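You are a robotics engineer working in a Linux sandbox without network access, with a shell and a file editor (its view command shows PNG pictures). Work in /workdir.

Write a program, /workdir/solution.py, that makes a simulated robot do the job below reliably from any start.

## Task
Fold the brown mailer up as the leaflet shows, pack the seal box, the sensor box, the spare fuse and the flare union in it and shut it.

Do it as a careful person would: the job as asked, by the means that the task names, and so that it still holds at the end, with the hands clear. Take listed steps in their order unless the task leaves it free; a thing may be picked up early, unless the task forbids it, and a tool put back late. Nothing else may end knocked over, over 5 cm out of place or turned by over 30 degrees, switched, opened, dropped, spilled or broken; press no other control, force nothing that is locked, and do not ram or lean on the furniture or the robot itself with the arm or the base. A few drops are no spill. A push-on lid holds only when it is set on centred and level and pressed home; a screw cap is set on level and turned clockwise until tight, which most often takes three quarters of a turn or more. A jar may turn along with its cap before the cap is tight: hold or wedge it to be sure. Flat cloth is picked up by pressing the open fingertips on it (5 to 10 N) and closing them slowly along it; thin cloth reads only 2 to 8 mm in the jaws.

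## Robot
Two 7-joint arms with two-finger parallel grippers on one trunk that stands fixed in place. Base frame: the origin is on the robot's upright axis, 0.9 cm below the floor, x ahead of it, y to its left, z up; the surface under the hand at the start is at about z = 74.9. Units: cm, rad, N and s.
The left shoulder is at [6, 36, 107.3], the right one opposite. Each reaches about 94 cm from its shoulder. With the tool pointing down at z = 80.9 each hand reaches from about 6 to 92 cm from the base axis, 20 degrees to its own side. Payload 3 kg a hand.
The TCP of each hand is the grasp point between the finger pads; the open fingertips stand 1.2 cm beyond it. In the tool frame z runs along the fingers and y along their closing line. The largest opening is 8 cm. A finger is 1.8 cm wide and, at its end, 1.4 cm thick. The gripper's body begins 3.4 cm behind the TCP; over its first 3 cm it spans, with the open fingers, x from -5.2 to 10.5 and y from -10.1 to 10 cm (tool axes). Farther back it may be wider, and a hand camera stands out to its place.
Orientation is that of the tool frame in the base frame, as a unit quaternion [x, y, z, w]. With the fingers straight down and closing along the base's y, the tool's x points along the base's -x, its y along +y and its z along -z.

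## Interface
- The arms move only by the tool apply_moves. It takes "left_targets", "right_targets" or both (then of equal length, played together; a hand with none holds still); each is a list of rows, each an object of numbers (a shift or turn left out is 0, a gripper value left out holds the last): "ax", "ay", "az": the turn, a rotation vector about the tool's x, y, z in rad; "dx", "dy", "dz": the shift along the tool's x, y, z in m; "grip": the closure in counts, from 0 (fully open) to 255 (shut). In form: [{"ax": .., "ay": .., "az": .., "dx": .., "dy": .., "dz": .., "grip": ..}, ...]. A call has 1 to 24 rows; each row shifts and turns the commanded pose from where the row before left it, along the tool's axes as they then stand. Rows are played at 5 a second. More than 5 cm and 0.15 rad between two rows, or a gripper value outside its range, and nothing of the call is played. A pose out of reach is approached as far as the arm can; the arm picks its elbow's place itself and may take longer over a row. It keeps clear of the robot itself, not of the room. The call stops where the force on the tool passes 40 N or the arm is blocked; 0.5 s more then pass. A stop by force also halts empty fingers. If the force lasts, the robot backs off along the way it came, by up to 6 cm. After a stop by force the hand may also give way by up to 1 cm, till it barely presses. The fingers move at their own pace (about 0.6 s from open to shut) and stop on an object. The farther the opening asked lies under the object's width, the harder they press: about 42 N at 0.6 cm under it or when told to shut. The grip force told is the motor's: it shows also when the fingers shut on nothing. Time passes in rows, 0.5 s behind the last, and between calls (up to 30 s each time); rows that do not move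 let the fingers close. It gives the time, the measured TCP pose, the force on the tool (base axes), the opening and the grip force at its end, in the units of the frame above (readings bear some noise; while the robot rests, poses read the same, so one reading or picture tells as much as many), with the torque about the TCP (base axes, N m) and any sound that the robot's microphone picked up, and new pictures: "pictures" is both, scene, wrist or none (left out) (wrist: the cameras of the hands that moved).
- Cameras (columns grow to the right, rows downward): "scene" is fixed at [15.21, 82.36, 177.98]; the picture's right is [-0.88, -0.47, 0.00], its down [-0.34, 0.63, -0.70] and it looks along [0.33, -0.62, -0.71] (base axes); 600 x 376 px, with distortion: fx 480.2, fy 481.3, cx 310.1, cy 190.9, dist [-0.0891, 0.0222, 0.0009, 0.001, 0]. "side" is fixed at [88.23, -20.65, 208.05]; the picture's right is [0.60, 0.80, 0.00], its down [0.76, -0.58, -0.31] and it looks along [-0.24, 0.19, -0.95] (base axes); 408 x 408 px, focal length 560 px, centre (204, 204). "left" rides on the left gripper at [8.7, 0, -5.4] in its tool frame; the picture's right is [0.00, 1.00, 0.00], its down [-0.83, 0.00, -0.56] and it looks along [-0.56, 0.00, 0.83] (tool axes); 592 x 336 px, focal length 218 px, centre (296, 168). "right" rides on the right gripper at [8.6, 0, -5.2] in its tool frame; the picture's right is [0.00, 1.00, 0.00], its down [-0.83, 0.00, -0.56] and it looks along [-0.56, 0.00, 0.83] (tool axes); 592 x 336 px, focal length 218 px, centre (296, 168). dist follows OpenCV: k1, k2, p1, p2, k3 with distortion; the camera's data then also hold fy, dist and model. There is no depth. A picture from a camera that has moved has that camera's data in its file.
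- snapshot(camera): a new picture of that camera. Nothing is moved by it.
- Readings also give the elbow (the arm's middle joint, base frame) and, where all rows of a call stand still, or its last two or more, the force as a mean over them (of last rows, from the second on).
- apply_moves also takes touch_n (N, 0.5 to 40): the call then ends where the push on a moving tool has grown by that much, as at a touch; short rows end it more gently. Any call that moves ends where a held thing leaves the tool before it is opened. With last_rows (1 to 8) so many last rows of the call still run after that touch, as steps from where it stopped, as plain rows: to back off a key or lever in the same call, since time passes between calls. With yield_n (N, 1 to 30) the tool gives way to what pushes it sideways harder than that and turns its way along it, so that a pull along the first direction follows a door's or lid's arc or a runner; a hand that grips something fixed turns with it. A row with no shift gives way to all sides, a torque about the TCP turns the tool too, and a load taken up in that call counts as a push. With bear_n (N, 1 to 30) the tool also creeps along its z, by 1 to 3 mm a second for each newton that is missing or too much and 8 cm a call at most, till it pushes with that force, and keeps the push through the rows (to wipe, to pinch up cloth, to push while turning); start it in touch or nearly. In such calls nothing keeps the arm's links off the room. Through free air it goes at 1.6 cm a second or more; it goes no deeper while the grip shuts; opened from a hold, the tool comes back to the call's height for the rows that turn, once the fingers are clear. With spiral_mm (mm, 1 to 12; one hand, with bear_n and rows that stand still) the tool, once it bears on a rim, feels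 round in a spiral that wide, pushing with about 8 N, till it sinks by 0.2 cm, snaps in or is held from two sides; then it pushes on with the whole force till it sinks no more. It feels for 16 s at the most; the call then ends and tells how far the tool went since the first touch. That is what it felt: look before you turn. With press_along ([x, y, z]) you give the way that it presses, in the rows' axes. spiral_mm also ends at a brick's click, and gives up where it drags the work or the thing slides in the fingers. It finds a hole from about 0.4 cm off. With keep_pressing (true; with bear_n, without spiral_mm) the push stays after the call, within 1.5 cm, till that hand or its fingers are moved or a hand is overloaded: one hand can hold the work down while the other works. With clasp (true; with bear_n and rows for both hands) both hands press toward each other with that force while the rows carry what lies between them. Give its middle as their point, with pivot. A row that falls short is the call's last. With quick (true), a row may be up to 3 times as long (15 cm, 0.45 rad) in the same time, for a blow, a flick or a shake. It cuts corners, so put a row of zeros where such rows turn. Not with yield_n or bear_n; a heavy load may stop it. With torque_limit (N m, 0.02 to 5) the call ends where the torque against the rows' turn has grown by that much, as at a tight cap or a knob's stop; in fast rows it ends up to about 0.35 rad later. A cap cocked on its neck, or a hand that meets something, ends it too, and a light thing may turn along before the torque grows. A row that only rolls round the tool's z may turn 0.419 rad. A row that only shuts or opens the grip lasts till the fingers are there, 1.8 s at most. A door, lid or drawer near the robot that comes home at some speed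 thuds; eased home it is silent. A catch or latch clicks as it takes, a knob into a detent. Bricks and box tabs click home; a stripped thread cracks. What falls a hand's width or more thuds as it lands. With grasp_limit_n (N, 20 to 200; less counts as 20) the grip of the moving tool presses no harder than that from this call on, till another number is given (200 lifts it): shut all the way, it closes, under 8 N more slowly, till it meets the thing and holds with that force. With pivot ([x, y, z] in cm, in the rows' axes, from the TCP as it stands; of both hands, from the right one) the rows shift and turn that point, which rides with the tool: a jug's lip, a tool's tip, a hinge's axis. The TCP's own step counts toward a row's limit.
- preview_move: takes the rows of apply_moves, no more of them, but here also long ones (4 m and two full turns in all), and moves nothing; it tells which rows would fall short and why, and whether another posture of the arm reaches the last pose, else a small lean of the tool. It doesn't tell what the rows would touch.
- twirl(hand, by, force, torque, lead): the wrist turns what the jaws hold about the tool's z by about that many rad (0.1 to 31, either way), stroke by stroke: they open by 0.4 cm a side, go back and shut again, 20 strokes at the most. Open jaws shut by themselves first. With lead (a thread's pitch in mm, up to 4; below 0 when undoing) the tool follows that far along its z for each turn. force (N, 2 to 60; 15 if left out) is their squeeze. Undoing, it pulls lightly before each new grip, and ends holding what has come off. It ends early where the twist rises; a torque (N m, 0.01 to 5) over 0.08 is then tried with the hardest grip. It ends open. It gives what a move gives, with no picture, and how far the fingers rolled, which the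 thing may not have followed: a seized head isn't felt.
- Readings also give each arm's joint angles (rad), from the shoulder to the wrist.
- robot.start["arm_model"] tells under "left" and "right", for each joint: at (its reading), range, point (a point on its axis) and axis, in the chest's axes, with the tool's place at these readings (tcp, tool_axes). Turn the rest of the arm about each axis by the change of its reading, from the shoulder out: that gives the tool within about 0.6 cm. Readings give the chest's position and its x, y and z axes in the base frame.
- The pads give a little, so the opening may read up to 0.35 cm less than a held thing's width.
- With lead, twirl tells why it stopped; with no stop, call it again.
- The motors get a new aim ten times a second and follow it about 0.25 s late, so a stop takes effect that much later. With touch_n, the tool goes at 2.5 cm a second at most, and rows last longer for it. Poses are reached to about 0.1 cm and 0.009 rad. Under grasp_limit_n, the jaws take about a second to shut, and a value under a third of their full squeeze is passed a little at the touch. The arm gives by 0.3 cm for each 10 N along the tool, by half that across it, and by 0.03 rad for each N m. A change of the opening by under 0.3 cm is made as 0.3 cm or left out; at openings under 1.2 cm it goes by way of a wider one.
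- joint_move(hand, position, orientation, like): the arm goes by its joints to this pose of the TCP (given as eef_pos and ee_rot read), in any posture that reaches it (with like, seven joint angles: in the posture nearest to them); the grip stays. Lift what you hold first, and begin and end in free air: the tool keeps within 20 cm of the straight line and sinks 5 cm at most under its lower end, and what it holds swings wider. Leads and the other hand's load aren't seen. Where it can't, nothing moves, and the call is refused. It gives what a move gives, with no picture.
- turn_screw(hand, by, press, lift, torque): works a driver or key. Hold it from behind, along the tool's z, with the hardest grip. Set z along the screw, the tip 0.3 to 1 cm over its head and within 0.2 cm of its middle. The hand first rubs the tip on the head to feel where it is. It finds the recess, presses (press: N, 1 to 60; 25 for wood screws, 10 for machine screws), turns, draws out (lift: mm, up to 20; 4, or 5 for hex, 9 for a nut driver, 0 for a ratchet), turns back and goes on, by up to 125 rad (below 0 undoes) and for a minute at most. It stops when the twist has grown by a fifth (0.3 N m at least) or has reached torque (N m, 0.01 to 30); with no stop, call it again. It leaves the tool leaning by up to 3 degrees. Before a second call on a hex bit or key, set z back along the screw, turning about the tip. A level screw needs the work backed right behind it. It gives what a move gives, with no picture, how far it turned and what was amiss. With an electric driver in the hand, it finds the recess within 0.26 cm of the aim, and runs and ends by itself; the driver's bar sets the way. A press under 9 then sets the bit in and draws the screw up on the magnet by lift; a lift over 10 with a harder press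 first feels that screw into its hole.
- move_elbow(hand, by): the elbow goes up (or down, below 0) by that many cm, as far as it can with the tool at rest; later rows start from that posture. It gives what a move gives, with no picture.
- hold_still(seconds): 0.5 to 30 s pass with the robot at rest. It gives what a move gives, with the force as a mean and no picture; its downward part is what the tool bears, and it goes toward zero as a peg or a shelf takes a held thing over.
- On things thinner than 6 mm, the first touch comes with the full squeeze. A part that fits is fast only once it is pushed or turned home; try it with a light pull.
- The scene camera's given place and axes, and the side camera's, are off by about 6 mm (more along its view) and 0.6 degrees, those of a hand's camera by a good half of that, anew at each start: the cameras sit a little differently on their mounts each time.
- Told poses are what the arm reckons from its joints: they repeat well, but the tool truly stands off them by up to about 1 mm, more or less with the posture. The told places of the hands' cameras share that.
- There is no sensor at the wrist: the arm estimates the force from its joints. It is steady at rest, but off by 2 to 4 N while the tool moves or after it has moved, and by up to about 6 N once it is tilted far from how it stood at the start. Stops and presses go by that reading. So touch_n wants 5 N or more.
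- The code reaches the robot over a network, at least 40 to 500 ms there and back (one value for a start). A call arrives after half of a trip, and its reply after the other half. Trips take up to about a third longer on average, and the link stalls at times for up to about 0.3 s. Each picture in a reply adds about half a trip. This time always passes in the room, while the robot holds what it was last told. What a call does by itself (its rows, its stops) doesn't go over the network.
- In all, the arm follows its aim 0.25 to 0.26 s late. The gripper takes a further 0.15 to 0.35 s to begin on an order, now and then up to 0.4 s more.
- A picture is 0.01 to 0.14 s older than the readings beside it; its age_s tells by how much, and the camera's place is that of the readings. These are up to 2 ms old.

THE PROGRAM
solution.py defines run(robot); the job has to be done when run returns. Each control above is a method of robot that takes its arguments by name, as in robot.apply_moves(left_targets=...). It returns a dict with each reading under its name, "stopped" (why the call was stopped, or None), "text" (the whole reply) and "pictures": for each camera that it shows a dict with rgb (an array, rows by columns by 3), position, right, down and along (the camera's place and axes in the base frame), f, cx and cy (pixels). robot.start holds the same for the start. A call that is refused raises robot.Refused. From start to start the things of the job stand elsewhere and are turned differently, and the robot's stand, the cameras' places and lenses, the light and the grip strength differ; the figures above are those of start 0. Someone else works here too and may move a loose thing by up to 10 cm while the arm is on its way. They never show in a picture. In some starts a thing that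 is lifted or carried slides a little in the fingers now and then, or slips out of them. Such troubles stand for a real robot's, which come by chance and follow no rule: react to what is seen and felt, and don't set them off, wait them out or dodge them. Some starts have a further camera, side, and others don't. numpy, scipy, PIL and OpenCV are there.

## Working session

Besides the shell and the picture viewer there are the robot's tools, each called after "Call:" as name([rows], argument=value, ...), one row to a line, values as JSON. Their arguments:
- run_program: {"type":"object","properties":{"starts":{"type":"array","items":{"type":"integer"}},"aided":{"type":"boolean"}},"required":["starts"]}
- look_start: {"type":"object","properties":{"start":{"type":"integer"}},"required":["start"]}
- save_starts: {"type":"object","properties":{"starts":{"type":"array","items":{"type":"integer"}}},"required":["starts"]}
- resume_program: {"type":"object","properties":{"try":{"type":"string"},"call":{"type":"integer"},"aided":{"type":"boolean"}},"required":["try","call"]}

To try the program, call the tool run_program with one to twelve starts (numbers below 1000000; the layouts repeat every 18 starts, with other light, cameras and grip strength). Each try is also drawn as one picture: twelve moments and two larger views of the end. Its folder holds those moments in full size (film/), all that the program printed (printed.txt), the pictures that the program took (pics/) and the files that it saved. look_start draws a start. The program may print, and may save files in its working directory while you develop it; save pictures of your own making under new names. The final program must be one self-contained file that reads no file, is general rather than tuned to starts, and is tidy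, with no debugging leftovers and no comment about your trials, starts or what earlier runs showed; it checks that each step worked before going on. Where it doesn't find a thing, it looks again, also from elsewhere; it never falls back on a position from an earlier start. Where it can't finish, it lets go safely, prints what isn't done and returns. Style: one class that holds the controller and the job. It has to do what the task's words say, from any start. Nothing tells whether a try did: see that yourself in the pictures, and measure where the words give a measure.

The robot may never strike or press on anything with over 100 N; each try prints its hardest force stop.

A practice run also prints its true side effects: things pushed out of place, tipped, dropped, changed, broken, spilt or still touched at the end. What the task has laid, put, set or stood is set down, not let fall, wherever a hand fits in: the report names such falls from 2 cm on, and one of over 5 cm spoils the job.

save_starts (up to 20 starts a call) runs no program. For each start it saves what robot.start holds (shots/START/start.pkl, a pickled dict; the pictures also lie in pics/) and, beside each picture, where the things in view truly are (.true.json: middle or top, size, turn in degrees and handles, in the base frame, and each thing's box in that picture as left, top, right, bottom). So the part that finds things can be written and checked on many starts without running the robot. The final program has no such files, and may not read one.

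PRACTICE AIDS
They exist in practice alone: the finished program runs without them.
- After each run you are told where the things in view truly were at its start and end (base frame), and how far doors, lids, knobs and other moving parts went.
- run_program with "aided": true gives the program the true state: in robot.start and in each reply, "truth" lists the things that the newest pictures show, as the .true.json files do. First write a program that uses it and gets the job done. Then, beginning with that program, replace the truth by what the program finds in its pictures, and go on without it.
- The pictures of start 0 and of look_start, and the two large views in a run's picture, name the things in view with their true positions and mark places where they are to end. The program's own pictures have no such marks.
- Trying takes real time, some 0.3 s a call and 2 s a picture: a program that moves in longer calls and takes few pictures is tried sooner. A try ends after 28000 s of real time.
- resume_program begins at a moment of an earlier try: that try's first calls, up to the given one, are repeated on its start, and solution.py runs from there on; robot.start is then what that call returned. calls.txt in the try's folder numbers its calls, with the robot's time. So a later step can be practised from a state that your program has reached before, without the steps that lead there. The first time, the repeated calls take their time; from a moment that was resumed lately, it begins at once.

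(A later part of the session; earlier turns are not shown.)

```bash
cd /workdir && ls && wc -l src/*.py && cat src/a_head.py src/b_motion.py
```

```text
build.py
dev
pics
runs
shots
solution.py
src
start0
v
  157 src/a_head.py
  166 src/b_motion.py
  164 src/d_vision.py
  100 src/e_scene.py
  126 src/f_survey.py
  214 src/g_parts.py
  406 src/h_fold.py
   76 src/j_job.py
 1409 total
"""Fold a roll-end mailer, pack four spare parts in it and shut it.

Lengths are in cm and angles in degrees.  The mailer frame has its origin on the table under the
middle of the base panel, x to the right, y toward the lid and z up.  A waypoint is a tuple
(TCP position, tool axes, finger gap) in the base frame, in which None means "as before".
"""
import itertools
import re

import cv2
import numpy as np
from scipy.optimize import least_squares
from scipy.spatial.transform import Rotation

HANDS = ('left', 'right')
SIDE = {'left': -1, 'right': 1}
OTHER = {'left': 'right', 'right': 'left'}


def vec(*values):
    return np.array(values, float)


def rot(rotvec):
    return cv2.Rodrigues(np.asarray(rotvec, float))[0]


def rx(angle):
    return rot([np.radians(angle), 0, 0])


def ry(angle):
    return rot([0, np.radians(angle), 0])


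def rz(angle):
    return rot([0, 0, np.radians(angle)])


def down(heading):
    """Tool axes with the fingers straight down and the camera's side toward the heading."""
    return rz(heading) @ np.diag([1.0, -1.0, -1.0])


def cos_sin(angle):
    return np.cos(np.radians(angle)), np.sin(np.radians(angle))


def wrap(angle, period=360):
    return (angle + period / 2) % period - period / 2


def turn_between(axes, goal):
    return Rotation.from_matrix(axes.T @ goal).as_rotvec()


def cuboid(xs, ys, zs):
    return np.array(list(itertools.product(xs, ys, zs)), float)


def mailer_panels():
    """Each panel's parent, a point and the axis of its crease, and its corners in the flat."""
    def slab(outline):
        return np.array([(x, y, z) for x, y in outline for z in (-CARD / 2, CARD / 2)])

    def both_sides(half):
        return slab(half + [(-x, y) for x, y in half])

    panels = {
        'base': (None, None, None, both_sides([(9.85, -5.67), (9.85, 5.67)])),
        'front': ('base', vec(0, -WALL_Y, 0), vec(-1, 0, 0),
                  both_sides([(9.48, -5.67), (9.48, -11.55)])),
        'back': ('base', vec(0, WALL_Y, 0), vec(1, 0, 0), both_sides([(9.48, 5.67), (9.48, 11.57)])),
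        'lid': ('back', vec(0, 11.57, 0), vec(1, 0, 0), both_sides([(8.7, 11.57), (8.7, 22.52)])),
        'tuck': ('lid', vec(0, 22.52, 0), vec(1, 0, 0),
                 both_sides([(8.3, 22.52), (8.3, 25.7), (8.0, 26.7), (7.3, 27.4), (6.3, 27.7)]))}
    ear = [(9.48, 11.4), (12.5, 11.2), (14.88, 9.8), (14.88, 6.35), (14.5, 6.0), (9.48, 6.0)]
    wing = [(8.7, 11.6), (10.6, 12.45), (12.1, 14.0), (13.7, 16.45), (13.7, 20.1), (8.7, 21.9)]
    for side, sign in SIDE.items():
        for name, parent, outline in (
                ('front ear', 'front', [(x, -y) for x, y in ear]),
                ('back ear', 'back', ear),
                ('wing', 'lid', wing),
                ('wall', 'base', [(9.85, -5.8), (9.85, 5.8), (15.74, -5.8), (15.74, 5.8)]),
                ('top', f'{side} wall', [(15.74, -5.5), (15.74, 5.5), (16.41, -5.5), (16.41, 5.5)]),
                ('liner', f'{side} top', [(16.41, -5.45), (16.41, 5.45), (22.2, -5.13), (22.2, 5.13)])):
            panels[f'{side} {name}'] = (parent, vec(sign * outline[0][0], 0, 0), vec(0, -sign, 0),
                                        slab(outline) * (sign, 1, 1))
    return panels


CARD = 0.3
WALL_Y = 5.67
PANELS = mailer_panels()
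PANEL_ENDS = np.cumsum([0] + [len(panel[3]) for panel in PANELS.values()])
BLANK_MIDDLE = vec(0, 5, 0)
LID_HINGE = vec(0, WALL_Y, 6.05)
LID_LENGTH = 10.95
DRAG_SPOTS = [vec(x * sign, y, 0) for sign in (-1, 1) for x, y in
              ((19, 0), (11.3, -8.3), (11.8, 8.3), (10.3, 17.5), (4.5, 24), (4, -8))]
CARD_CHROMA = 0.27
NOMINAL_TABLE_Z = 74.5
TURNING_PLACE = 20  # in from the table's edge: the blank turns there without tipping or touching
EDGE_SKEW = -30  # the blank's turn against the table's edge, which suits the left wrist
DRAG_DEPTH = 0.33  # how far the fingertips aim into the card, for a light press
DRAG_GAIN = 1.08  # the blank lags a little behind the fingertips
CREASE_TIME = 13  # seconds that an overbent crease is held, to take its set
GRASP_PITCH = 8

# How far a hand camera may be off: shift, turn and the blur of an edge in pixels.
MOUNT_SPREAD = {(hand, key): spread for hand in HANDS for key, spread in
                zip((0, 1, 2, 3, 4, 5, 'blur'), (0.35, 0.35, 0.6, 0.4, 0.4, 0.4, 0.4))}

# Typical length, width and height of what shows of each part, the share of that length that
# shows at its foot, and its range of (warm, green) log chroma against the table.
PARTS = {
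    'seal box': dict(size=(6.0, 4.0, 1.8), foot=1.0, tint=((-0.5, 0.25), (0.45, 3))),
    'sensor box': dict(size=(7.1, 3.6, 1.8), foot=1.0, tint=((-4, -0.5), (-0.35, 0.25))),
    'flare union': dict(size=(5.0, 1.6, 1.8), foot=1.0, tint=((0.45, 0.075), (4, 1))),
    'spare fuse': dict(size=(4.8, 2.2, 2.4), foot=0.55, tint=((0.07, -0.08), (0.27, 0.08)))}

# The order of packing, each part with the end of the free room that it goes to (0: the middle)
# and the height of the fingertips over its foot.
PACKING = {'flare union': (1, 0.45), 'seal box': (-1, 0.6), 'sensor box': (1, 0.8), 'spare fuse': (0, 1.2)}

# Points of the tool: the TCP, the fingertips, and their edges toward and away from the camera.
TCP, TIP, TIP_NEAR, TIP_FAR = (0, 0, 0), (0, 0, 1.2), (0.9, 0, 1.2), (-0.9, 0, 1.2)
STAY = (None, None, None)

# Joint angles with the hand over the table, from elbow in to elbow far out.
POSTURES = np.array([
    [0.9, 0.3, -0.6, 2.15, 0.2, 0.9, 0.3], [0.2, 0.1, 0.1, 2.15, 0.0, 0.85, 0.3],
    [-0.7, 0.3, 0.95, 2.15, -0.3, 0.85, 0.45], [-1.05, 0.5, 1.3, 2.15, -0.55, 0.95, 0.6],
    [-1.2, 0.7, 1.45, 2.15, -0.8, 1.1, 0.7], [-1.2, 0.95, 1.55, 2.1, -1.0, 1.25, 0.8],
    [-1.2, 1.2, 1.6, 2.1, -1.2, 1.4, 0.85], [-1.15, 1.45, 1.65, 2.1, -1.4, 1.55, 0.85]])


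class MailerJob:
    """Arm control, perception and the steps of the job.  A step that fails raises RuntimeError."""

    def __init__(self, robot):
        self.robot = robot
        self.reading = robot.start
        self.aim = {hand: self.pose(hand) for hand in HANDS}
        self.arms = {hand: self.read_arm(hand) for hand in HANDS}
        # The mailer's crease angles and pose, and the errors of the hand cameras' mounts.
        self.state = dict.fromkeys([*PANELS, *MOUNT_SPREAD], 0.0)
        self.state.update(x=0.0, y=0.0, z=NOMINAL_TABLE_Z, yaw=0.0, scale=1.0)
        self.tints = {}
        self.calibrated = False
        self.table_origin = self.table_yaw = self.table_outline = None
        self.parts = {}
        self.packed = {}
        self.locked = set()
        self.exits = {}  # for a hand that holds the mailer, its way out
        self.clicks = 0

    # ---------------------------------------------------------------- moving

    def pose(self, hand):
        return (vec(*self.reading[f'{hand}_eef_pos']),
                Rotation.from_quat(self.reading[f'{hand}_ee_rot']).as_matrix())

    def gap(self, hand):
        return self.reading[f'{hand}_finger_gap']

    def interpolate(self, plans, step, turn):
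        """Cut the hands' waypoints into equally many steps of at most step cm and turn rad."""
        now, steps = dict(self.aim), {hand: [] for hand in plans}
        for ways in zip(*plans.values()):
            legs = {hand: (np.zeros(3) if position is None else position - now[hand][0],
                           np.zeros(3) if axes is None else turn_between(now[hand][1], axes), gap)
                    for hand, (position, axes, gap) in zip(plans, ways)}
            count = 1 + int(0.999 * max(max(np.linalg.norm(shift) / step, np.linalg.norm(twist) / turn)
                                        for shift, twist, _ in legs.values()))
            for hand, (shift, twist, gap) in legs.items():
                position, axes = now[hand]
                steps[hand] += [(position + shift * share, axes @ rot(twist * share), gap)
                                for share in np.arange(1, count + 1) / count]
                now[hand] = steps[hand][-1][:2]
        return steps

    def row(self, hand, way):
        """The controller's row that takes the hand's aim to this waypoint."""
        (position, axes), self.aim[hand] = self.aim[hand], way[:2]
        change = np.r_[(way[0] - position) @ axes / 100, turn_between(axes, way[1])].round(8)
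        row = dict(zip(('dx', 'dy', 'dz', 'ax', 'ay', 'az'), change.tolist()))
        if way[2] is not None:
            row['grip'] = float(np.clip(255 * (1 - way[2] / 8), 0, 255))
        return row

    def move(self, plans, step=4.0, turn=0.14, loaded=False, **options):
        """Take the hands through their waypoints together; False if a touch ended that early.

        A flap that springs out of the jaws stops a call too, which matters only when loaded.
        """
        while any(plans.values()):
            steps = self.interpolate(plans, step, turn)
            self.reading = self.robot.apply_moves(**options, **{
                f'{hand}_targets': [self.row(hand, way) for way in ways[:24]]
                for hand, ways in steps.items()})
            text, stopped, played = self.reading['text'], self.reading['stopped'], 24
            self.clicks += text.count('click')
            if stopped or 'out of reach' in text:
                self.aim.update({hand: self.pose(hand) for hand in plans})
                if stopped and 'touch_n' in options:
                    return False
                if loaded or 'left the tool' not in (stopped or ''):
                    raise RuntimeError(stopped or re.search('.*out of reach.*', text).group())
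                played = int(re.search(r'stopped in row (\d+)|$', text).group(1) or 24)
            plans = {hand: ways[played:] for hand, ways in steps.items()}
        return True

    def go(self, hand, *ways, **options):
        return self.move({hand: list(ways)}, **options)

    def grip(self, hand, gap, rows=1, **options):
        self.go(hand, *[(None, None, gap)] * rows, **options)

    def wait(self, seconds):
        self.reading = self.robot.hold_still(seconds=seconds)

    def lifted(self, hand, height):
        return self.aim[hand][0] + vec(0, 0, height), None, None

    def from_mailer(self, point):
        state = self.state
        return state['scale'] * vec(*point) @ rz(state['yaw']).T + (state['x'], state['y'], state['z'])

    def in_mailer(self, point):
        return (point - self.from_mailer(TCP)) @ rz(self.state['yaw']) / self.state['scale']

    def way(self, point, axes, contact=TIP, gap=None, side=1):
        """The waypoint that puts a point of the tool at a point of the mailer.

        With side -1 all is mirrored from the mailer's right to its left.
        """
        mirror, flip = np.diag([side, 1, 1]), np.diag([1, side, 1])
        axes = rz(self.state['yaw']) @ mirror @ axes @ flip
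        return self.from_mailer(mirror @ point) - axes @ flip @ contact, axes, gap

    # ---------------------------------------------------------------- arm postures

    def read_arm(self, hand):
        start = self.robot.start
        model, chest = start['arm_model'][hand], np.array(start['chest axes'])
        axes = np.array(model['axis']) @ chest
        axes /= np.linalg.norm(axes, axis=1, keepdims=True)
        return dict(at=vec(*model['at']), limits=np.array(model['range']).T, axes=axes,
                    cross=np.cross(np.eye(3), axes[:, None]),
                    points=np.array(model['point']) @ chest + start['chest position'],
                    tcp=vec(*model['tcp']) @ chest + start['chest position'],
                    tool=(np.array(model['tool_axes']) @ chest).T)

    def forward(self, hand, joints):
        """The tool's position and axes, a point on each joint, and the Jacobian."""
        arm = self.arms[hand]
        angles = (joints - arm['at'])[:, None, None]
        turns = np.eye(3) + np.sin(angles) * arm['cross'] + (1 - np.cos(angles)) * arm['cross'] @ arm['cross']
        frame, origin, points, axes = np.eye(3), np.zeros(3), np.empty((7, 3)), np.empty((7, 3))
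        for i in range(7):
            points[i], axes[i] = frame @ arm['points'][i] + origin, frame @ arm['axes'][i]
            frame = frame @ turns[i]
            origin = points[i] - frame @ arm['points'][i]
        tcp = frame @ arm['tcp'] + origin
        return tcp, frame @ arm['tool'], points, np.c_[np.cross(axes, tcp - points) / 30, axes].T

    def inverse(self, hand, joints, position, axes, rounds):
        """Damped least-squares steps toward a pose, much as the robot's own controller takes them."""
        for _ in range(rounds):
            tcp, tool, points, jacobian = self.forward(hand, joints)
            error = np.r_[(position - tcp) / 30, tool @ turn_between(tool, axes)]
            miss = np.linalg.norm(error)
            if miss < 0.004:
                break
            change = jacobian.T @ np.linalg.solve(jacobian @ jacobian.T + 0.001 * np.eye(6), error)
            joints = np.clip(joints + change * min(1, 0.12 / miss), *self.arms[hand]['limits'])
        return joints, miss, points, jacobian

    def ease(self, hand, joints, ways):
        """The least margin from joint ends, singular poses, the table and the other arm's side
        along these waypoints; below 0 where the arm can't follow them."""
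        low, high = self.arms[hand]['limits']
        least = 1.5
        for position, axes, _ in ways:
            joints, miss, points, jacobian = self.inverse(hand, joints, position, axes, 8)
            margin = min(np.minimum(joints - low, high - joints).min() / 0.3,
                         np.linalg.svd(jacobian, compute_uv=False)[-1] / 0.25,
                         (points[3, 2] - self.state['z'] - 12) / 10,
                         (-SIDE[hand] * points[3, 1] - 8) / 16)
            least = min(least, margin - 60 * max(miss - 0.004, 0))
            if least < -1:
                break
        return least

    def best_posture(self, hand, ways):
        """The ease of these waypoints and the joint angles at the present pose that give it."""
        ways = self.interpolate({hand: ways}, 5, 0.2)[hand]
        options = [vec(*self.reading[f'{hand}_joint angles'])]
        options += [self.inverse(hand, seed, *self.aim[hand], 40)[0] for seed in POSTURES]
        eases = [self.ease(hand, joints, ways) for joints in options]
        best = 0 if eases[0] > 0.9 * abs(max(eases)) else np.argmax(eases)
        return eases[best], options[best]

    def lookout(self, hand):
        """The free pose from which a hand sees the mailer and sets out on its tasks."""
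        middle = self.from_mailer((0, 3, 0))
        return (vec(np.clip(middle[0] - 4, 42, 62), 0.6 * middle[1] - 25 * SIDE[hand], middle[2] + 31),
                ry(18) @ down(180), None)

    def withdraw(self, *hands):
        """Bring the hands to their lookouts."""
        away = [hand for hand in hands if np.linalg.norm(self.aim[hand][0] - self.lookout(hand)[0]) > 3]
        self.move({hand: [self.lookout(hand)] for hand in away})

    def prepare(self, hand, ways):
        """At the lookout, take the posture from which the arm follows these waypoints best."""
        self.withdraw(hand)
        position, axes = self.aim[hand]
        self.reading = self.robot.joint_move(
            hand=hand, position=position.tolist(), like=self.best_posture(hand, ways)[1].tolist(),
            orientation=Rotation.from_matrix(axes).as_quat().tolist())
```

```bash
cd /workdir && cat src/h_fold.py
```

```text
    # ---------------------------------------------------------------- placing the flat blank

    def drag_spots(self, goal, goal_yaw):
        """For each hand, the spot of the blank and the tool axes that suit a drag to this pose."""
        ends = [(self.from_mailer(BLANK_MIDDLE), self.state['yaw']), (goal, goal_yaw)]

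        def heading(pair):
            return np.degrees(np.arctan2(pair[1][1] - pair[0][1], pair[1][0] - pair[0][0]))

        def cost(pair):
            total = (max(abs(wrap(heading(pair) + yaw + 90)) for _, yaw in ends) / 8
                     + np.linalg.norm(np.mean(pair, axis=0) - BLANK_MIDDLE) / 3
                     - np.linalg.norm(pair[1] - pair[0]) / 8)
            for (middle, yaw), (hand, spot) in itertools.product(ends, zip(HANDS, pair)):
                place = middle + rz(yaw) @ (spot - BLANK_MIDDLE)
                reach = np.linalg.norm((place - self.arms[hand]['points'][1])[:2])
                total += 5 * max(0, 4 - self.on_table(place)[1], reach - 76)
            return total

        best = min((pair for pair in itertools.permutations(DRAG_SPOTS, 2)
                    if np.linalg.norm(pair[1] - pair[0]) > 23), key=cost)
        return {'left': (best[0], down(heading(best) + 180)), 'right': (best[1], down(heading(best)))}

    def is_at_edge(self):
        place, yaw = self.edge_pose()
        along, inward, _ = self.on_table(self.from_mailer(TCP)) - self.on_table(place)
        return abs(wrap(yaw - self.state['yaw'])) < 4 and abs(inward) < 0.8 and abs(along) < 3

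    def drag_toward_edge(self):
        """Slide the blank under two lightly pressed hands; big turns are made well on the table."""
        start, yaw = self.from_mailer(BLANK_MIDDLE), self.state['yaw']
        place, goal_yaw = self.edge_pose()
        turn = wrap(goal_yaw - yaw)
        turning = abs(turn) > 25
        goal = self.edge_place(TURNING_PLACE) if turning else place + rz(goal_yaw) @ BLANK_MIDDLE
        turn = np.clip(turn, -60, 60)
        spots = self.drag_spots(goal, yaw + turn)

        def tips(shares, height):
            plans = {hand: [] for hand in HANDS}
            for share, (hand, (spot, axes)) in itertools.product(shares, spots.items()):
                middle = start + DRAG_GAIN * (goal - start) * min(1, share * (3 if turning else 1))
                turned = rz(yaw + DRAG_GAIN * turn * share)
                plans[hand].append((middle + turned @ (spot - BLANK_MIDDLE + (0, 0, height + TIP[2])),
                                    turned @ axes, 0.5))
            return plans

        slide = tips(np.linspace(0, 1, 10), CARD - DRAG_DEPTH)
        for hand in HANDS:
            self.prepare(hand, slide[hand])
        self.move(tips([0], 6))
        self.confirm()
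        self.move(tips([0], 0.7), step=2)
        self.move(tips([0], CARD - DRAG_DEPTH), step=0.2)
        self.move(slide, step=0.6)
        self.state.update(zip('xy', goal - rz(yaw + turn) @ BLANK_MIDDLE), yaw=yaw + turn)
        self.move(tips([1], 6))

    # ---------------------------------------------------------------- holding the mailer

    def press_ways(self, point, axes, gap, depth, approach):
        """Waypoints by which open fingertips come to press on a point of the mailer."""
        touch = vec(*point) + (0, 0, 0.9 * abs(axes[2, 0]))
        return [self.way(touch + offset, axes, gap=gap) for offset in (*approach, (0, 0, 0.5), (0, 0, -depth))]

    def press(self, hand, ways):
        self.prepare(hand, ways)
        self.go(hand, *ways[:-2])
        self.confirm()
        self.exits[hand] = ways[-2::-1]
        self.go(hand, ways[-2], step=2.5)
        self.go(hand, ways[-1], step=0.3)
        if self.pose(hand)[0][2] - ways[-1][0][2] < 0.15:
            raise RuntimeError('the holding hand does not feel the mailer')

    def pinch_ways(self, hand, offset):
        """Waypoints from the hand's side to a pinch on the front wall, offset toward that side."""
        return [self.way(point, ry(15) @ down(0), TCP, 3.5, SIDE[hand]) for point in
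                ((20, -9, 14), (offset, -9, 11), (offset, -5.8, 9), (offset, -WALL_Y, 4.9))]

    def hold_front(self, hand, offset, place, yaw):
        """Pinch the front wall, slide the mailer to this pose if need be and keep it down there."""
        if hand in self.exits:
            return
        ways, before = self.pinch_ways(hand, offset), dict(self.state)
        far = np.linalg.norm(place - self.from_mailer(TCP)) > 1.5 or abs(wrap(yaw - before['yaw'])) > 4
        if far:
            self.state.update(x=place[0], y=place[1], yaw=yaw)
        there, after, self.state = self.pinch_ways(hand, offset), self.state, before
        self.prepare(hand, ways + there[::-1])
        self.go(hand, *ways[:2])
        self.confirm()
        self.go(hand, *ways[2:], step=2)
        self.grip(hand, 0, grasp_limit_n=200)
        position, axes, _ = there[-1]
        if far:
            self.go(hand, self.lifted(hand, 0.3), (position + vec(0, 0, 0.3), axes, None), step=2, turn=0.08)
        self.go(hand, (position - vec(0, 0, 0.3), axes, None), step=0.3)
        self.state, self.exits[hand] = after, [(None, None, 3.5)] + there[-2::-1]
        self.inspect()
        if np.linalg.norm((self.in_mailer(position) - (offset * SIDE[hand], -WALL_Y, 4.9)) * (0.5, 1, 0)) > 0.7:
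            raise RuntimeError('the front wall slipped in the fingers')

    def release(self, *hands):
        for hand in hands:
            if hand in self.exits:
                ways = self.exits.pop(hand)
                self.go(hand, ways[0], step=1)
                self.go(hand, *ways[1:], step=3)

    # ---------------------------------------------------------------- front and back wall

    def front_push(self, y, z):
        """The pushing hand stands steep near the trunk and leans back as it nears the holding hand."""
        return self.way((-3.2, y, z), rx(np.interp(y, (-10.5, -5), (15, 30))) @ down(-90), TIP_FAR, 0.5)

    def front_arc(self, hinge_y, angles, radii):
        """Fingertips swinging up about a crease, starting from the front."""
        cos, sin = cos_sin(vec(*angles))
        return [self.front_push(y, z) for y, z in zip(hinge_y - radii * cos, CARD / 2 + radii * sin)]

    def reach_under(self, onward):
        """Bring the left fingertips under the front wall where it overhangs the table."""
        ways = [self.front_push(y, z) for y, z in ((-13, 8), (-12.3, 3), (-12.3, -2), (-11, -2), (-10.9, -0.9))]
        self.prepare('left', ways + onward)
        self.go('left', *ways[:3], step=3)
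        self.go('left', *ways[3:], step=0.6)

    def crease_back(self):
        """Hold the lid down and swing the rest up, which leaves the lid clear of the table."""
        angles = np.arange(0, 70, 4)
        swing = self.front_arc(WALL_Y, angles, np.interp(angles, (0, 25, 70), (16.45, 15.95, 15.5)))
        self.press('right', self.press_ways((6.5, 14.7, CARD), ry(15) @ down(0), 8, 0.6,
                                            [(4, 2, 17), (0, 0, 5)]))
        self.reach_under(swing)
        self.go('left', *swing, step=1.5)
        self.wait(5)
        self.go('left', *swing[:5:-1], *self.front_arc(WALL_Y, (22, 50), vec(20, 21)), step=2)
        self.state.update(back=25, base=25)
        self.release('right')

    def raise_front(self):
        """Fold the front wall far over and hold it there, so that it springs back to upright."""
        angles = np.arange(3, 148, 9)
        swing = self.front_arc(-WALL_Y, angles, np.interp(angles, (0, 60), (4.9, 4.6)))
        self.press('right', [self.way((14, 3, 24), down(10))]
                   + self.press_ways((2, 3.3, CARD), down(90), 8, 0.95, [(0, 0, 16), (0, 0, 8)]))
        self.reach_under(swing)
        self.go('left', *swing, step=1)
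        self.go('left', *self.front_arc(-WALL_Y, (152, 157, 162), 4.6), step=0.12)
        self.wait(CREASE_TIME)
        self.go('left', *self.front_arc(-WALL_Y, range(135, 59, -15), 4.5),
                *self.front_arc(-WALL_Y, (70, 80), vec(12, 19)))
        self.state.update({'base': 0, 'front': 92, 'left front ear': -35, 'right front ear': -35})
        self.withdraw('left')
        self.release('right')

    def raise_back(self):
        """Sweep the lid over by its edge, then press the back wall far over too."""
        def arc(angles, radius, lean=-15):
            return [self.way((2, WALL_Y + radius * cos, CARD / 2 + radius * sin), rx(lean) @ down(-90),
                             TIP_NEAR, 8) for cos, sin in map(cos_sin, angles)]

        start = self.state['back'] + 0.7 * self.state['lid']
        come = arc([start + 18], 28) + arc([start - 6], 24.5)
        sweep = arc([start - 5], 20.6) + arc(np.linspace(start, 143, 24), 20.2)
        slide = arc([143], 16, -25) + arc([141], 8, -25) + arc([139], 5.2, -25)
        leave = (arc([138], 5.2, -25) + arc([138, *np.linspace(130, 75, 8)], 20.3, -25)
                 + arc([75], 26, -25))
        self.press('left', self.press_ways((-18.5, 0, CARD), ry(-18) @ down(180), 6.5, 0.9,
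                                           [(-3, 0, 14), (0, 0, 7)]))
        self.prepare('right', come + sweep + slide + leave)
        self.go('right', *come)
        self.go('right', sweep[0], step=1)
        self.go('right', *sweep[1:], step=2)
        self.go('right', *slide, step=1)
        self.go('right', *arc((147, 153, 158), 5.2, -25), step=0.12)
        self.wait(CREASE_TIME)
        self.go('right', *leave, step=2)
        self.state.update({'back': 90, 'lid': 5, 'left back ear': -26, 'right back ear': -26})
        self.release('left')

    # ---------------------------------------------------------------- ears and side walls

    def hold_for(self, hand):
        """The other hand holds the mailer on the bench while this one works on its side."""
        self.release(hand)
        self.withdraw(hand)
        self.hold_front(OTHER[hand], 6.6, self.bench(), -90)

    def fold_back_ear(self, hand):
        """Stroke the ear round with the outside of a finger, the hand turning under the wing."""
        def finger(angle, away=TCP):
            heading = np.interp(angle, (-40, 0, 20, 45, 90), (20, 0, -40, -75, -100))
            stand_off = CARD / 2 + np.abs(cos_sin(angle + heading)) @ (0.75, 0.9)
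            point = vec(9.48, 5.72, 3.4) + rz(-angle) @ (4.3, stand_off, 0) + away
            return self.way(point, rz(heading) @ ry(33) @ down(0), (0, 4.7, 1.2), 8, SIDE[hand])

        self.hold_for(hand)
        start = np.clip(self.state[f'{hand} back ear'] - 12, -55, -38)
        come = [finger(start, (9, 0, 8)), finger(start, (4, 0, 0)), finger(start)]
        stroke = [finger(angle) for angle in (*range(-30, 151, 10), 156)]
        leave = [finger(angle) for angle in range(140, 69, -14)] + [finger(70, (1, -1, 5)), finger(70, (8, -3, 7))]
        self.prepare(hand, come + stroke + leave)
        self.go(hand, come[0])
        self.go(hand, *come[1:], step=2.5)
        self.go(hand, *stroke, step=1, turn=0.1)
        self.wait(CREASE_TIME)
        self.go(hand, *leave)
        self.state[f'{hand} back ear'] = 90

    def fold_front_ear(self, hand):
        def finger(angle, radius=4.0, height=2.6):
            stand_off = CARD / 2 + np.abs(cos_sin(angle)) @ (0.9, 0.7)
            point = vec(9.48, -5.77, height) + rz(angle) @ (radius, -stand_off, 0)
            return self.way(point, rx(10) @ down(-90), (0, 4.7, 1.2), 8, SIDE[hand])

        self.hold_for(hand)
        start = np.clip(self.state[f'{hand} front ear'] - 20, -75, -55)
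        come = [finger(start, 4.5, 9), finger(start)]
        stroke = [finger(angle) for angle in range(-42, 139, 10)]
        leave = [finger(angle) for angle in range(126, 69, -14)] + [finger(70, height=9)]
        self.prepare(hand, come + stroke + leave)
        self.go(hand, *come, step=3)
        self.go(hand, *stroke, step=1)
        self.wait(CREASE_TIME)
        self.go(hand, *leave)
        self.state[f'{hand} front ear'] = 90

    def right_back_wall(self, hand):
        """Push the lid forward from behind until the back wall stays upright."""
        ways = [self.way(point, down(-90), TIP_NEAR, 8, SIDE[hand]) for point in
                ((18, 0, 26), (8, 15, 26), (8, 15, 19.5), (8, 3, 19.5), (8, 10, 19.5), (8, 10, 26))]
        self.prepare(hand, ways)
        self.go(hand, *ways[:3])
        self.go(hand, ways[3], step=1.5)
        self.go(hand, *ways[4:], step=1.5)

    def roll_side(self, hand):
        """Lift a side flap, stand it against the ears and roll its liner over into the box."""
        self.hold_for(hand)
        if not self.locked:
            self.right_back_wall(hand)
        side, holder, gap = SIDE[hand], OTHER[hand], 4.6
        held, held_axes = self.aim[holder]
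        pivot = self.from_mailer((-22.2 * side, 0, 0))

        def tilted(angle):
            tilt = rot(rz(self.state['yaw']) @ (0, -np.radians(angle) * side, 0))
            return pivot + tilt @ (held + vec(0, 0, min(angle, 0.3)) - pivot), tilt @ held_axes, None

        def under(angle, radius):
            (cos, sin), late = cos_sin(angle), np.clip(angle / 35 - 1, 0, 1)
            return self.way((10.65 + radius * cos, -1, radius * sin + 0.35 * late - 0.2),
                            rx(10 * late) @ ry(25 - 25 * late) @ down(-90 * late),
                            (0, gap / 2 + 0.7, 1.2), gap, side)

        come = [under(20, 20), under(8, 14.5), under(11, 11.2)]
        stand = [under(angle, np.interp(angle, (25, 90), (11, 10.6))) for angle in range(30, 96, 5)]
        roll = [self.way((x, -1, z), rx(10) @ down(-90), (0, gap / 2, 1.2), gap, side) for x, z in
                ((9.2, 10.5), (7.6, 9.8), (6.4, 8.6), (5.7, 7.4), (5.5, 6.3), (5.5, 2.4))]
        self.prepare(hand, come + stand + roll)
        self.go(hand, come[0])
        self.move({hand: [come[1]], holder: [tilted(6)]}, step=1.5)
        self.go(hand, come[2], step=1)
        self.move({hand: [under(15, 11.1), under(20, 11), under(25, 11)],
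                   holder: [tilted(4), tilted(2), tilted(0)]}, step=0.5)
        self.go(hand, *stand, step=1.5)
        self.go(hand, *roll, step=0.5)
        self.lock_side(hand)

    def lock_side(self, hand):
        """Squeeze liner and wall together and press on their top until the tabs click home."""
        def jaws(x, height, gap=None):
            return self.way((x, -1, height), rx(10) @ down(-90), TIP, gap, SIDE[hand])

        self.clicks = 0
        self.go(hand, jaws(8.4, 2.4, 3.4), STAY, jaws(9.3, 2.4, 2.8), STAY, step=0.3, grasp_limit_n=200)
        for height in (1.6, 1.35, 1.2):
            for _ in range(7):
                self.go(hand, jaws(9.4, 2.15), *[(None, None, 0)] * 6)
                if self.gap(hand) < 1.1:
                    break
                self.grip(hand, self.gap(hand) + 0.7)
            self.go(hand, jaws(9.45, height), *[STAY] * 3, step=0.2)
            self.grip(hand, 1.25, rows=3)
            self.go(hand, jaws(9.5, 1.2), *[STAY] * 10, step=0.2)
            self.go(hand, jaws(9.5, 2.4), step=0.5)
            if self.clicks >= 2:
                break
        self.grip(hand, 4)
        self.go(hand, jaws(9.5, 10), jaws(20, 14))
        self.state.update({f'{hand} {panel}': 90 for panel in ('wall', 'top', 'liner')})
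        if self.clicks >= 2:
            self.state.update({'front': 90, 'back': 90, f'{hand} front ear': 90, f'{hand} back ear': 90})
            self.locked.add(hand)

    # ---------------------------------------------------------------- the lid

    def lid_lean(self):
        """How far the lid is past upright, toward shut."""
        return self.state['back'] + self.state['lid'] - 90

    def push_lid_back(self, hand, lean):
        """Swing the lid back to this lean with the side of the fingers on the tuck's edge."""
        edge = vec(3 * SIDE[hand], 0, LID_LENGTH) + rx(self.state['tuck']) @ (0, 0, 5.2)

        def finger(angle, away=TCP):
            return self.way(LID_HINGE + rx(angle) @ edge + away, rx(10) @ down(-90), (-0.9, 0, -1), 0.5)

        start = self.lid_lean()
        come = [finger(start, (0, -3, 6)), finger(start, (0, -3, 0))]
        stroke = [finger(angle) for angle in np.linspace(start, lean, 9)]
        self.prepare(hand, come + stroke)
        self.go(hand, *come)
        self.go(hand, *stroke, *[STAY] * 15, *stroke[:3:-1], finger((start + lean) / 2, (0, -3, 6)), step=2)
        self.state['lid'] = (start + lean) / 2

    def open_lid(self):
        """Bend the lid back, so that it stays clear of a hand in the box."""
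        self.hold_for('left')
        self.push_lid_back('left', -40)

    def fold_wing(self, hand):
        """Stroke a wing forward from behind and squeeze it flat on the lid."""
        side, gap = SIDE[hand], 4.5
        self.release(hand)
        self.withdraw(hand)
        self.hold_front(OTHER[hand], 1.3, self.bench(), -90)
        lean = rx(self.lid_lean())

        def finger(x, y, z=4.65):
            return self.way(LID_HINGE + lean @ (x, y, z), lean @ ry(65) @ down(0), (-0.9, gap / 2, 1.2), gap, side)

        come = [finger(20, 2.9, 12), finger(16, 2.9), finger(13.1, 2.9)]
        stroke = [finger(x, y) for x, y in ((13.1, 1.3), (12.5, -0.7), (11.1, -2.3), (8.8, -3.0), (6, -2.6))]
        leave = [finger(8.8, -3.0), finger(14, -3.0), finger(20, -3.0, 12)]
        self.prepare(hand, come + stroke + leave)
        self.go(hand, *come, step=3)
        self.go(hand, *stroke, step=0.5)
        self.grip(hand, 0, rows=8, grasp_limit_n=200)
        self.grip(hand, gap)
        self.go(hand, *leave, step=2)
        self.state[f'{hand} wing'] = 95

    def brace(self):
        """The left hand holds the box down by the top of its left wall."""
        if 'left' not in self.exits:
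            self.press('left', self.press_ways((-10.25, 0, 5.5), ry(-37) @ down(180), 7, 1.0,
                                               [(-8, 0, 10), (0, 0, 2)]))
            self.inspect('lid')

    def fold_tuck(self):
        """Pinch the tuck and turn it forward while the lid gives way backward."""
        def jaws(lean, turn, gap=None, off=0):
            point = LID_HINGE + rx(lean) @ (2, 0, LID_LENGTH) + rx(turn) @ (0, 0, 3 + off)
            return self.way(point, rx(turn) @ down(0), TCP, gap)

        self.brace()
        start = vec(self.lid_lean(), max(self.lid_lean() + self.state['tuck'], 0))
        come = [self.way((20, 4, 27), down(0), gap=7), jaws(*start, 7, 6), jaws(*start, 7)]
        turn = [jaws(*pose) for pose in np.linspace(start, (-32, 64), 13)]
        relax = [jaws(*pose) for pose in np.linspace((-32, 64), (-20, 34), 6)]
        self.prepare('right', come + turn + relax)
        self.go('right', *come, step=3)
        self.grip('right', 0)
        self.go('right', *turn, turn=0.07)
        self.wait(8)
        self.go('right', *relax, turn=0.07)
        self.grip('right', 5)
        self.go('right', jaws(-20, 34, off=6), self.way((12, 4, 27), down(0)))
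        self.state.update(lid=-20, tuck=53)

    def shut_lid(self):
        """Straddle lid and tuck: one finger leads the lid over, bends the tuck in behind the
        front wall, and the other presses the lid home."""
        gap = 6.3

        def on_tuck(lean, bend, tilt):
            point = LID_HINGE + rx(lean) @ (0, 0, LID_LENGTH) + rx(lean + bend) @ (0, CARD / 2, 3.4)
            return self.way(point, rx(-tilt) @ down(0), (0, gap / 2, 1.2), gap)

        def on_lid(lean, tilt=0):
            return self.way(LID_HINGE + rx(lean) @ (0, CARD / 2, 7.3), rx(-tilt) @ down(0), (0, -gap / 2, 1.2), gap)

        self.brace()
        if self.lid_lean() > 25:
            self.push_lid_back('right', -20)
            self.inspect('lid', 'tuck')
        start = self.lid_lean() - 20
        come = [self.way((12, 6, 27), down(0), gap=gap), self.way((0, 9, 24), down(0), (0, gap / 2, 1.2)),
                on_tuck(start, 55, 0)]
        lead = [on_tuck(lean, np.interp(lean, (-25, 15), (58, 72)), np.interp(lean, (10, 45), (0, 9)))
                for lean in np.linspace(start + 5, 45, 15)]
        bend = [on_tuck(*pose) for pose in np.linspace((45, 72, 9), (47, 116, 16), 6)]
        enter = [on_tuck(lean, min(116, 178 - lean), 63 - lean) for lean in (52, 57, 62, 66, 69)]
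        home = [on_lid(69, -3)] + [on_lid(lean) for lean in (74, 79, 84, 88, 91, 94)]
        self.prepare('right', come + lead + bend + enter + home)
        self.go('right', *come, step=3)
        for ways in (lead, bend, enter, home):
            self.go('right', *ways, step=0.6)
        self.wait(5)
        self.go('right', on_lid(85), self.way((0, -3, 16), down(0)))
        self.state.update({'lid': 90, 'tuck': 90, 'left wing': 90, 'right wing': 90})
        self.release('left')
```

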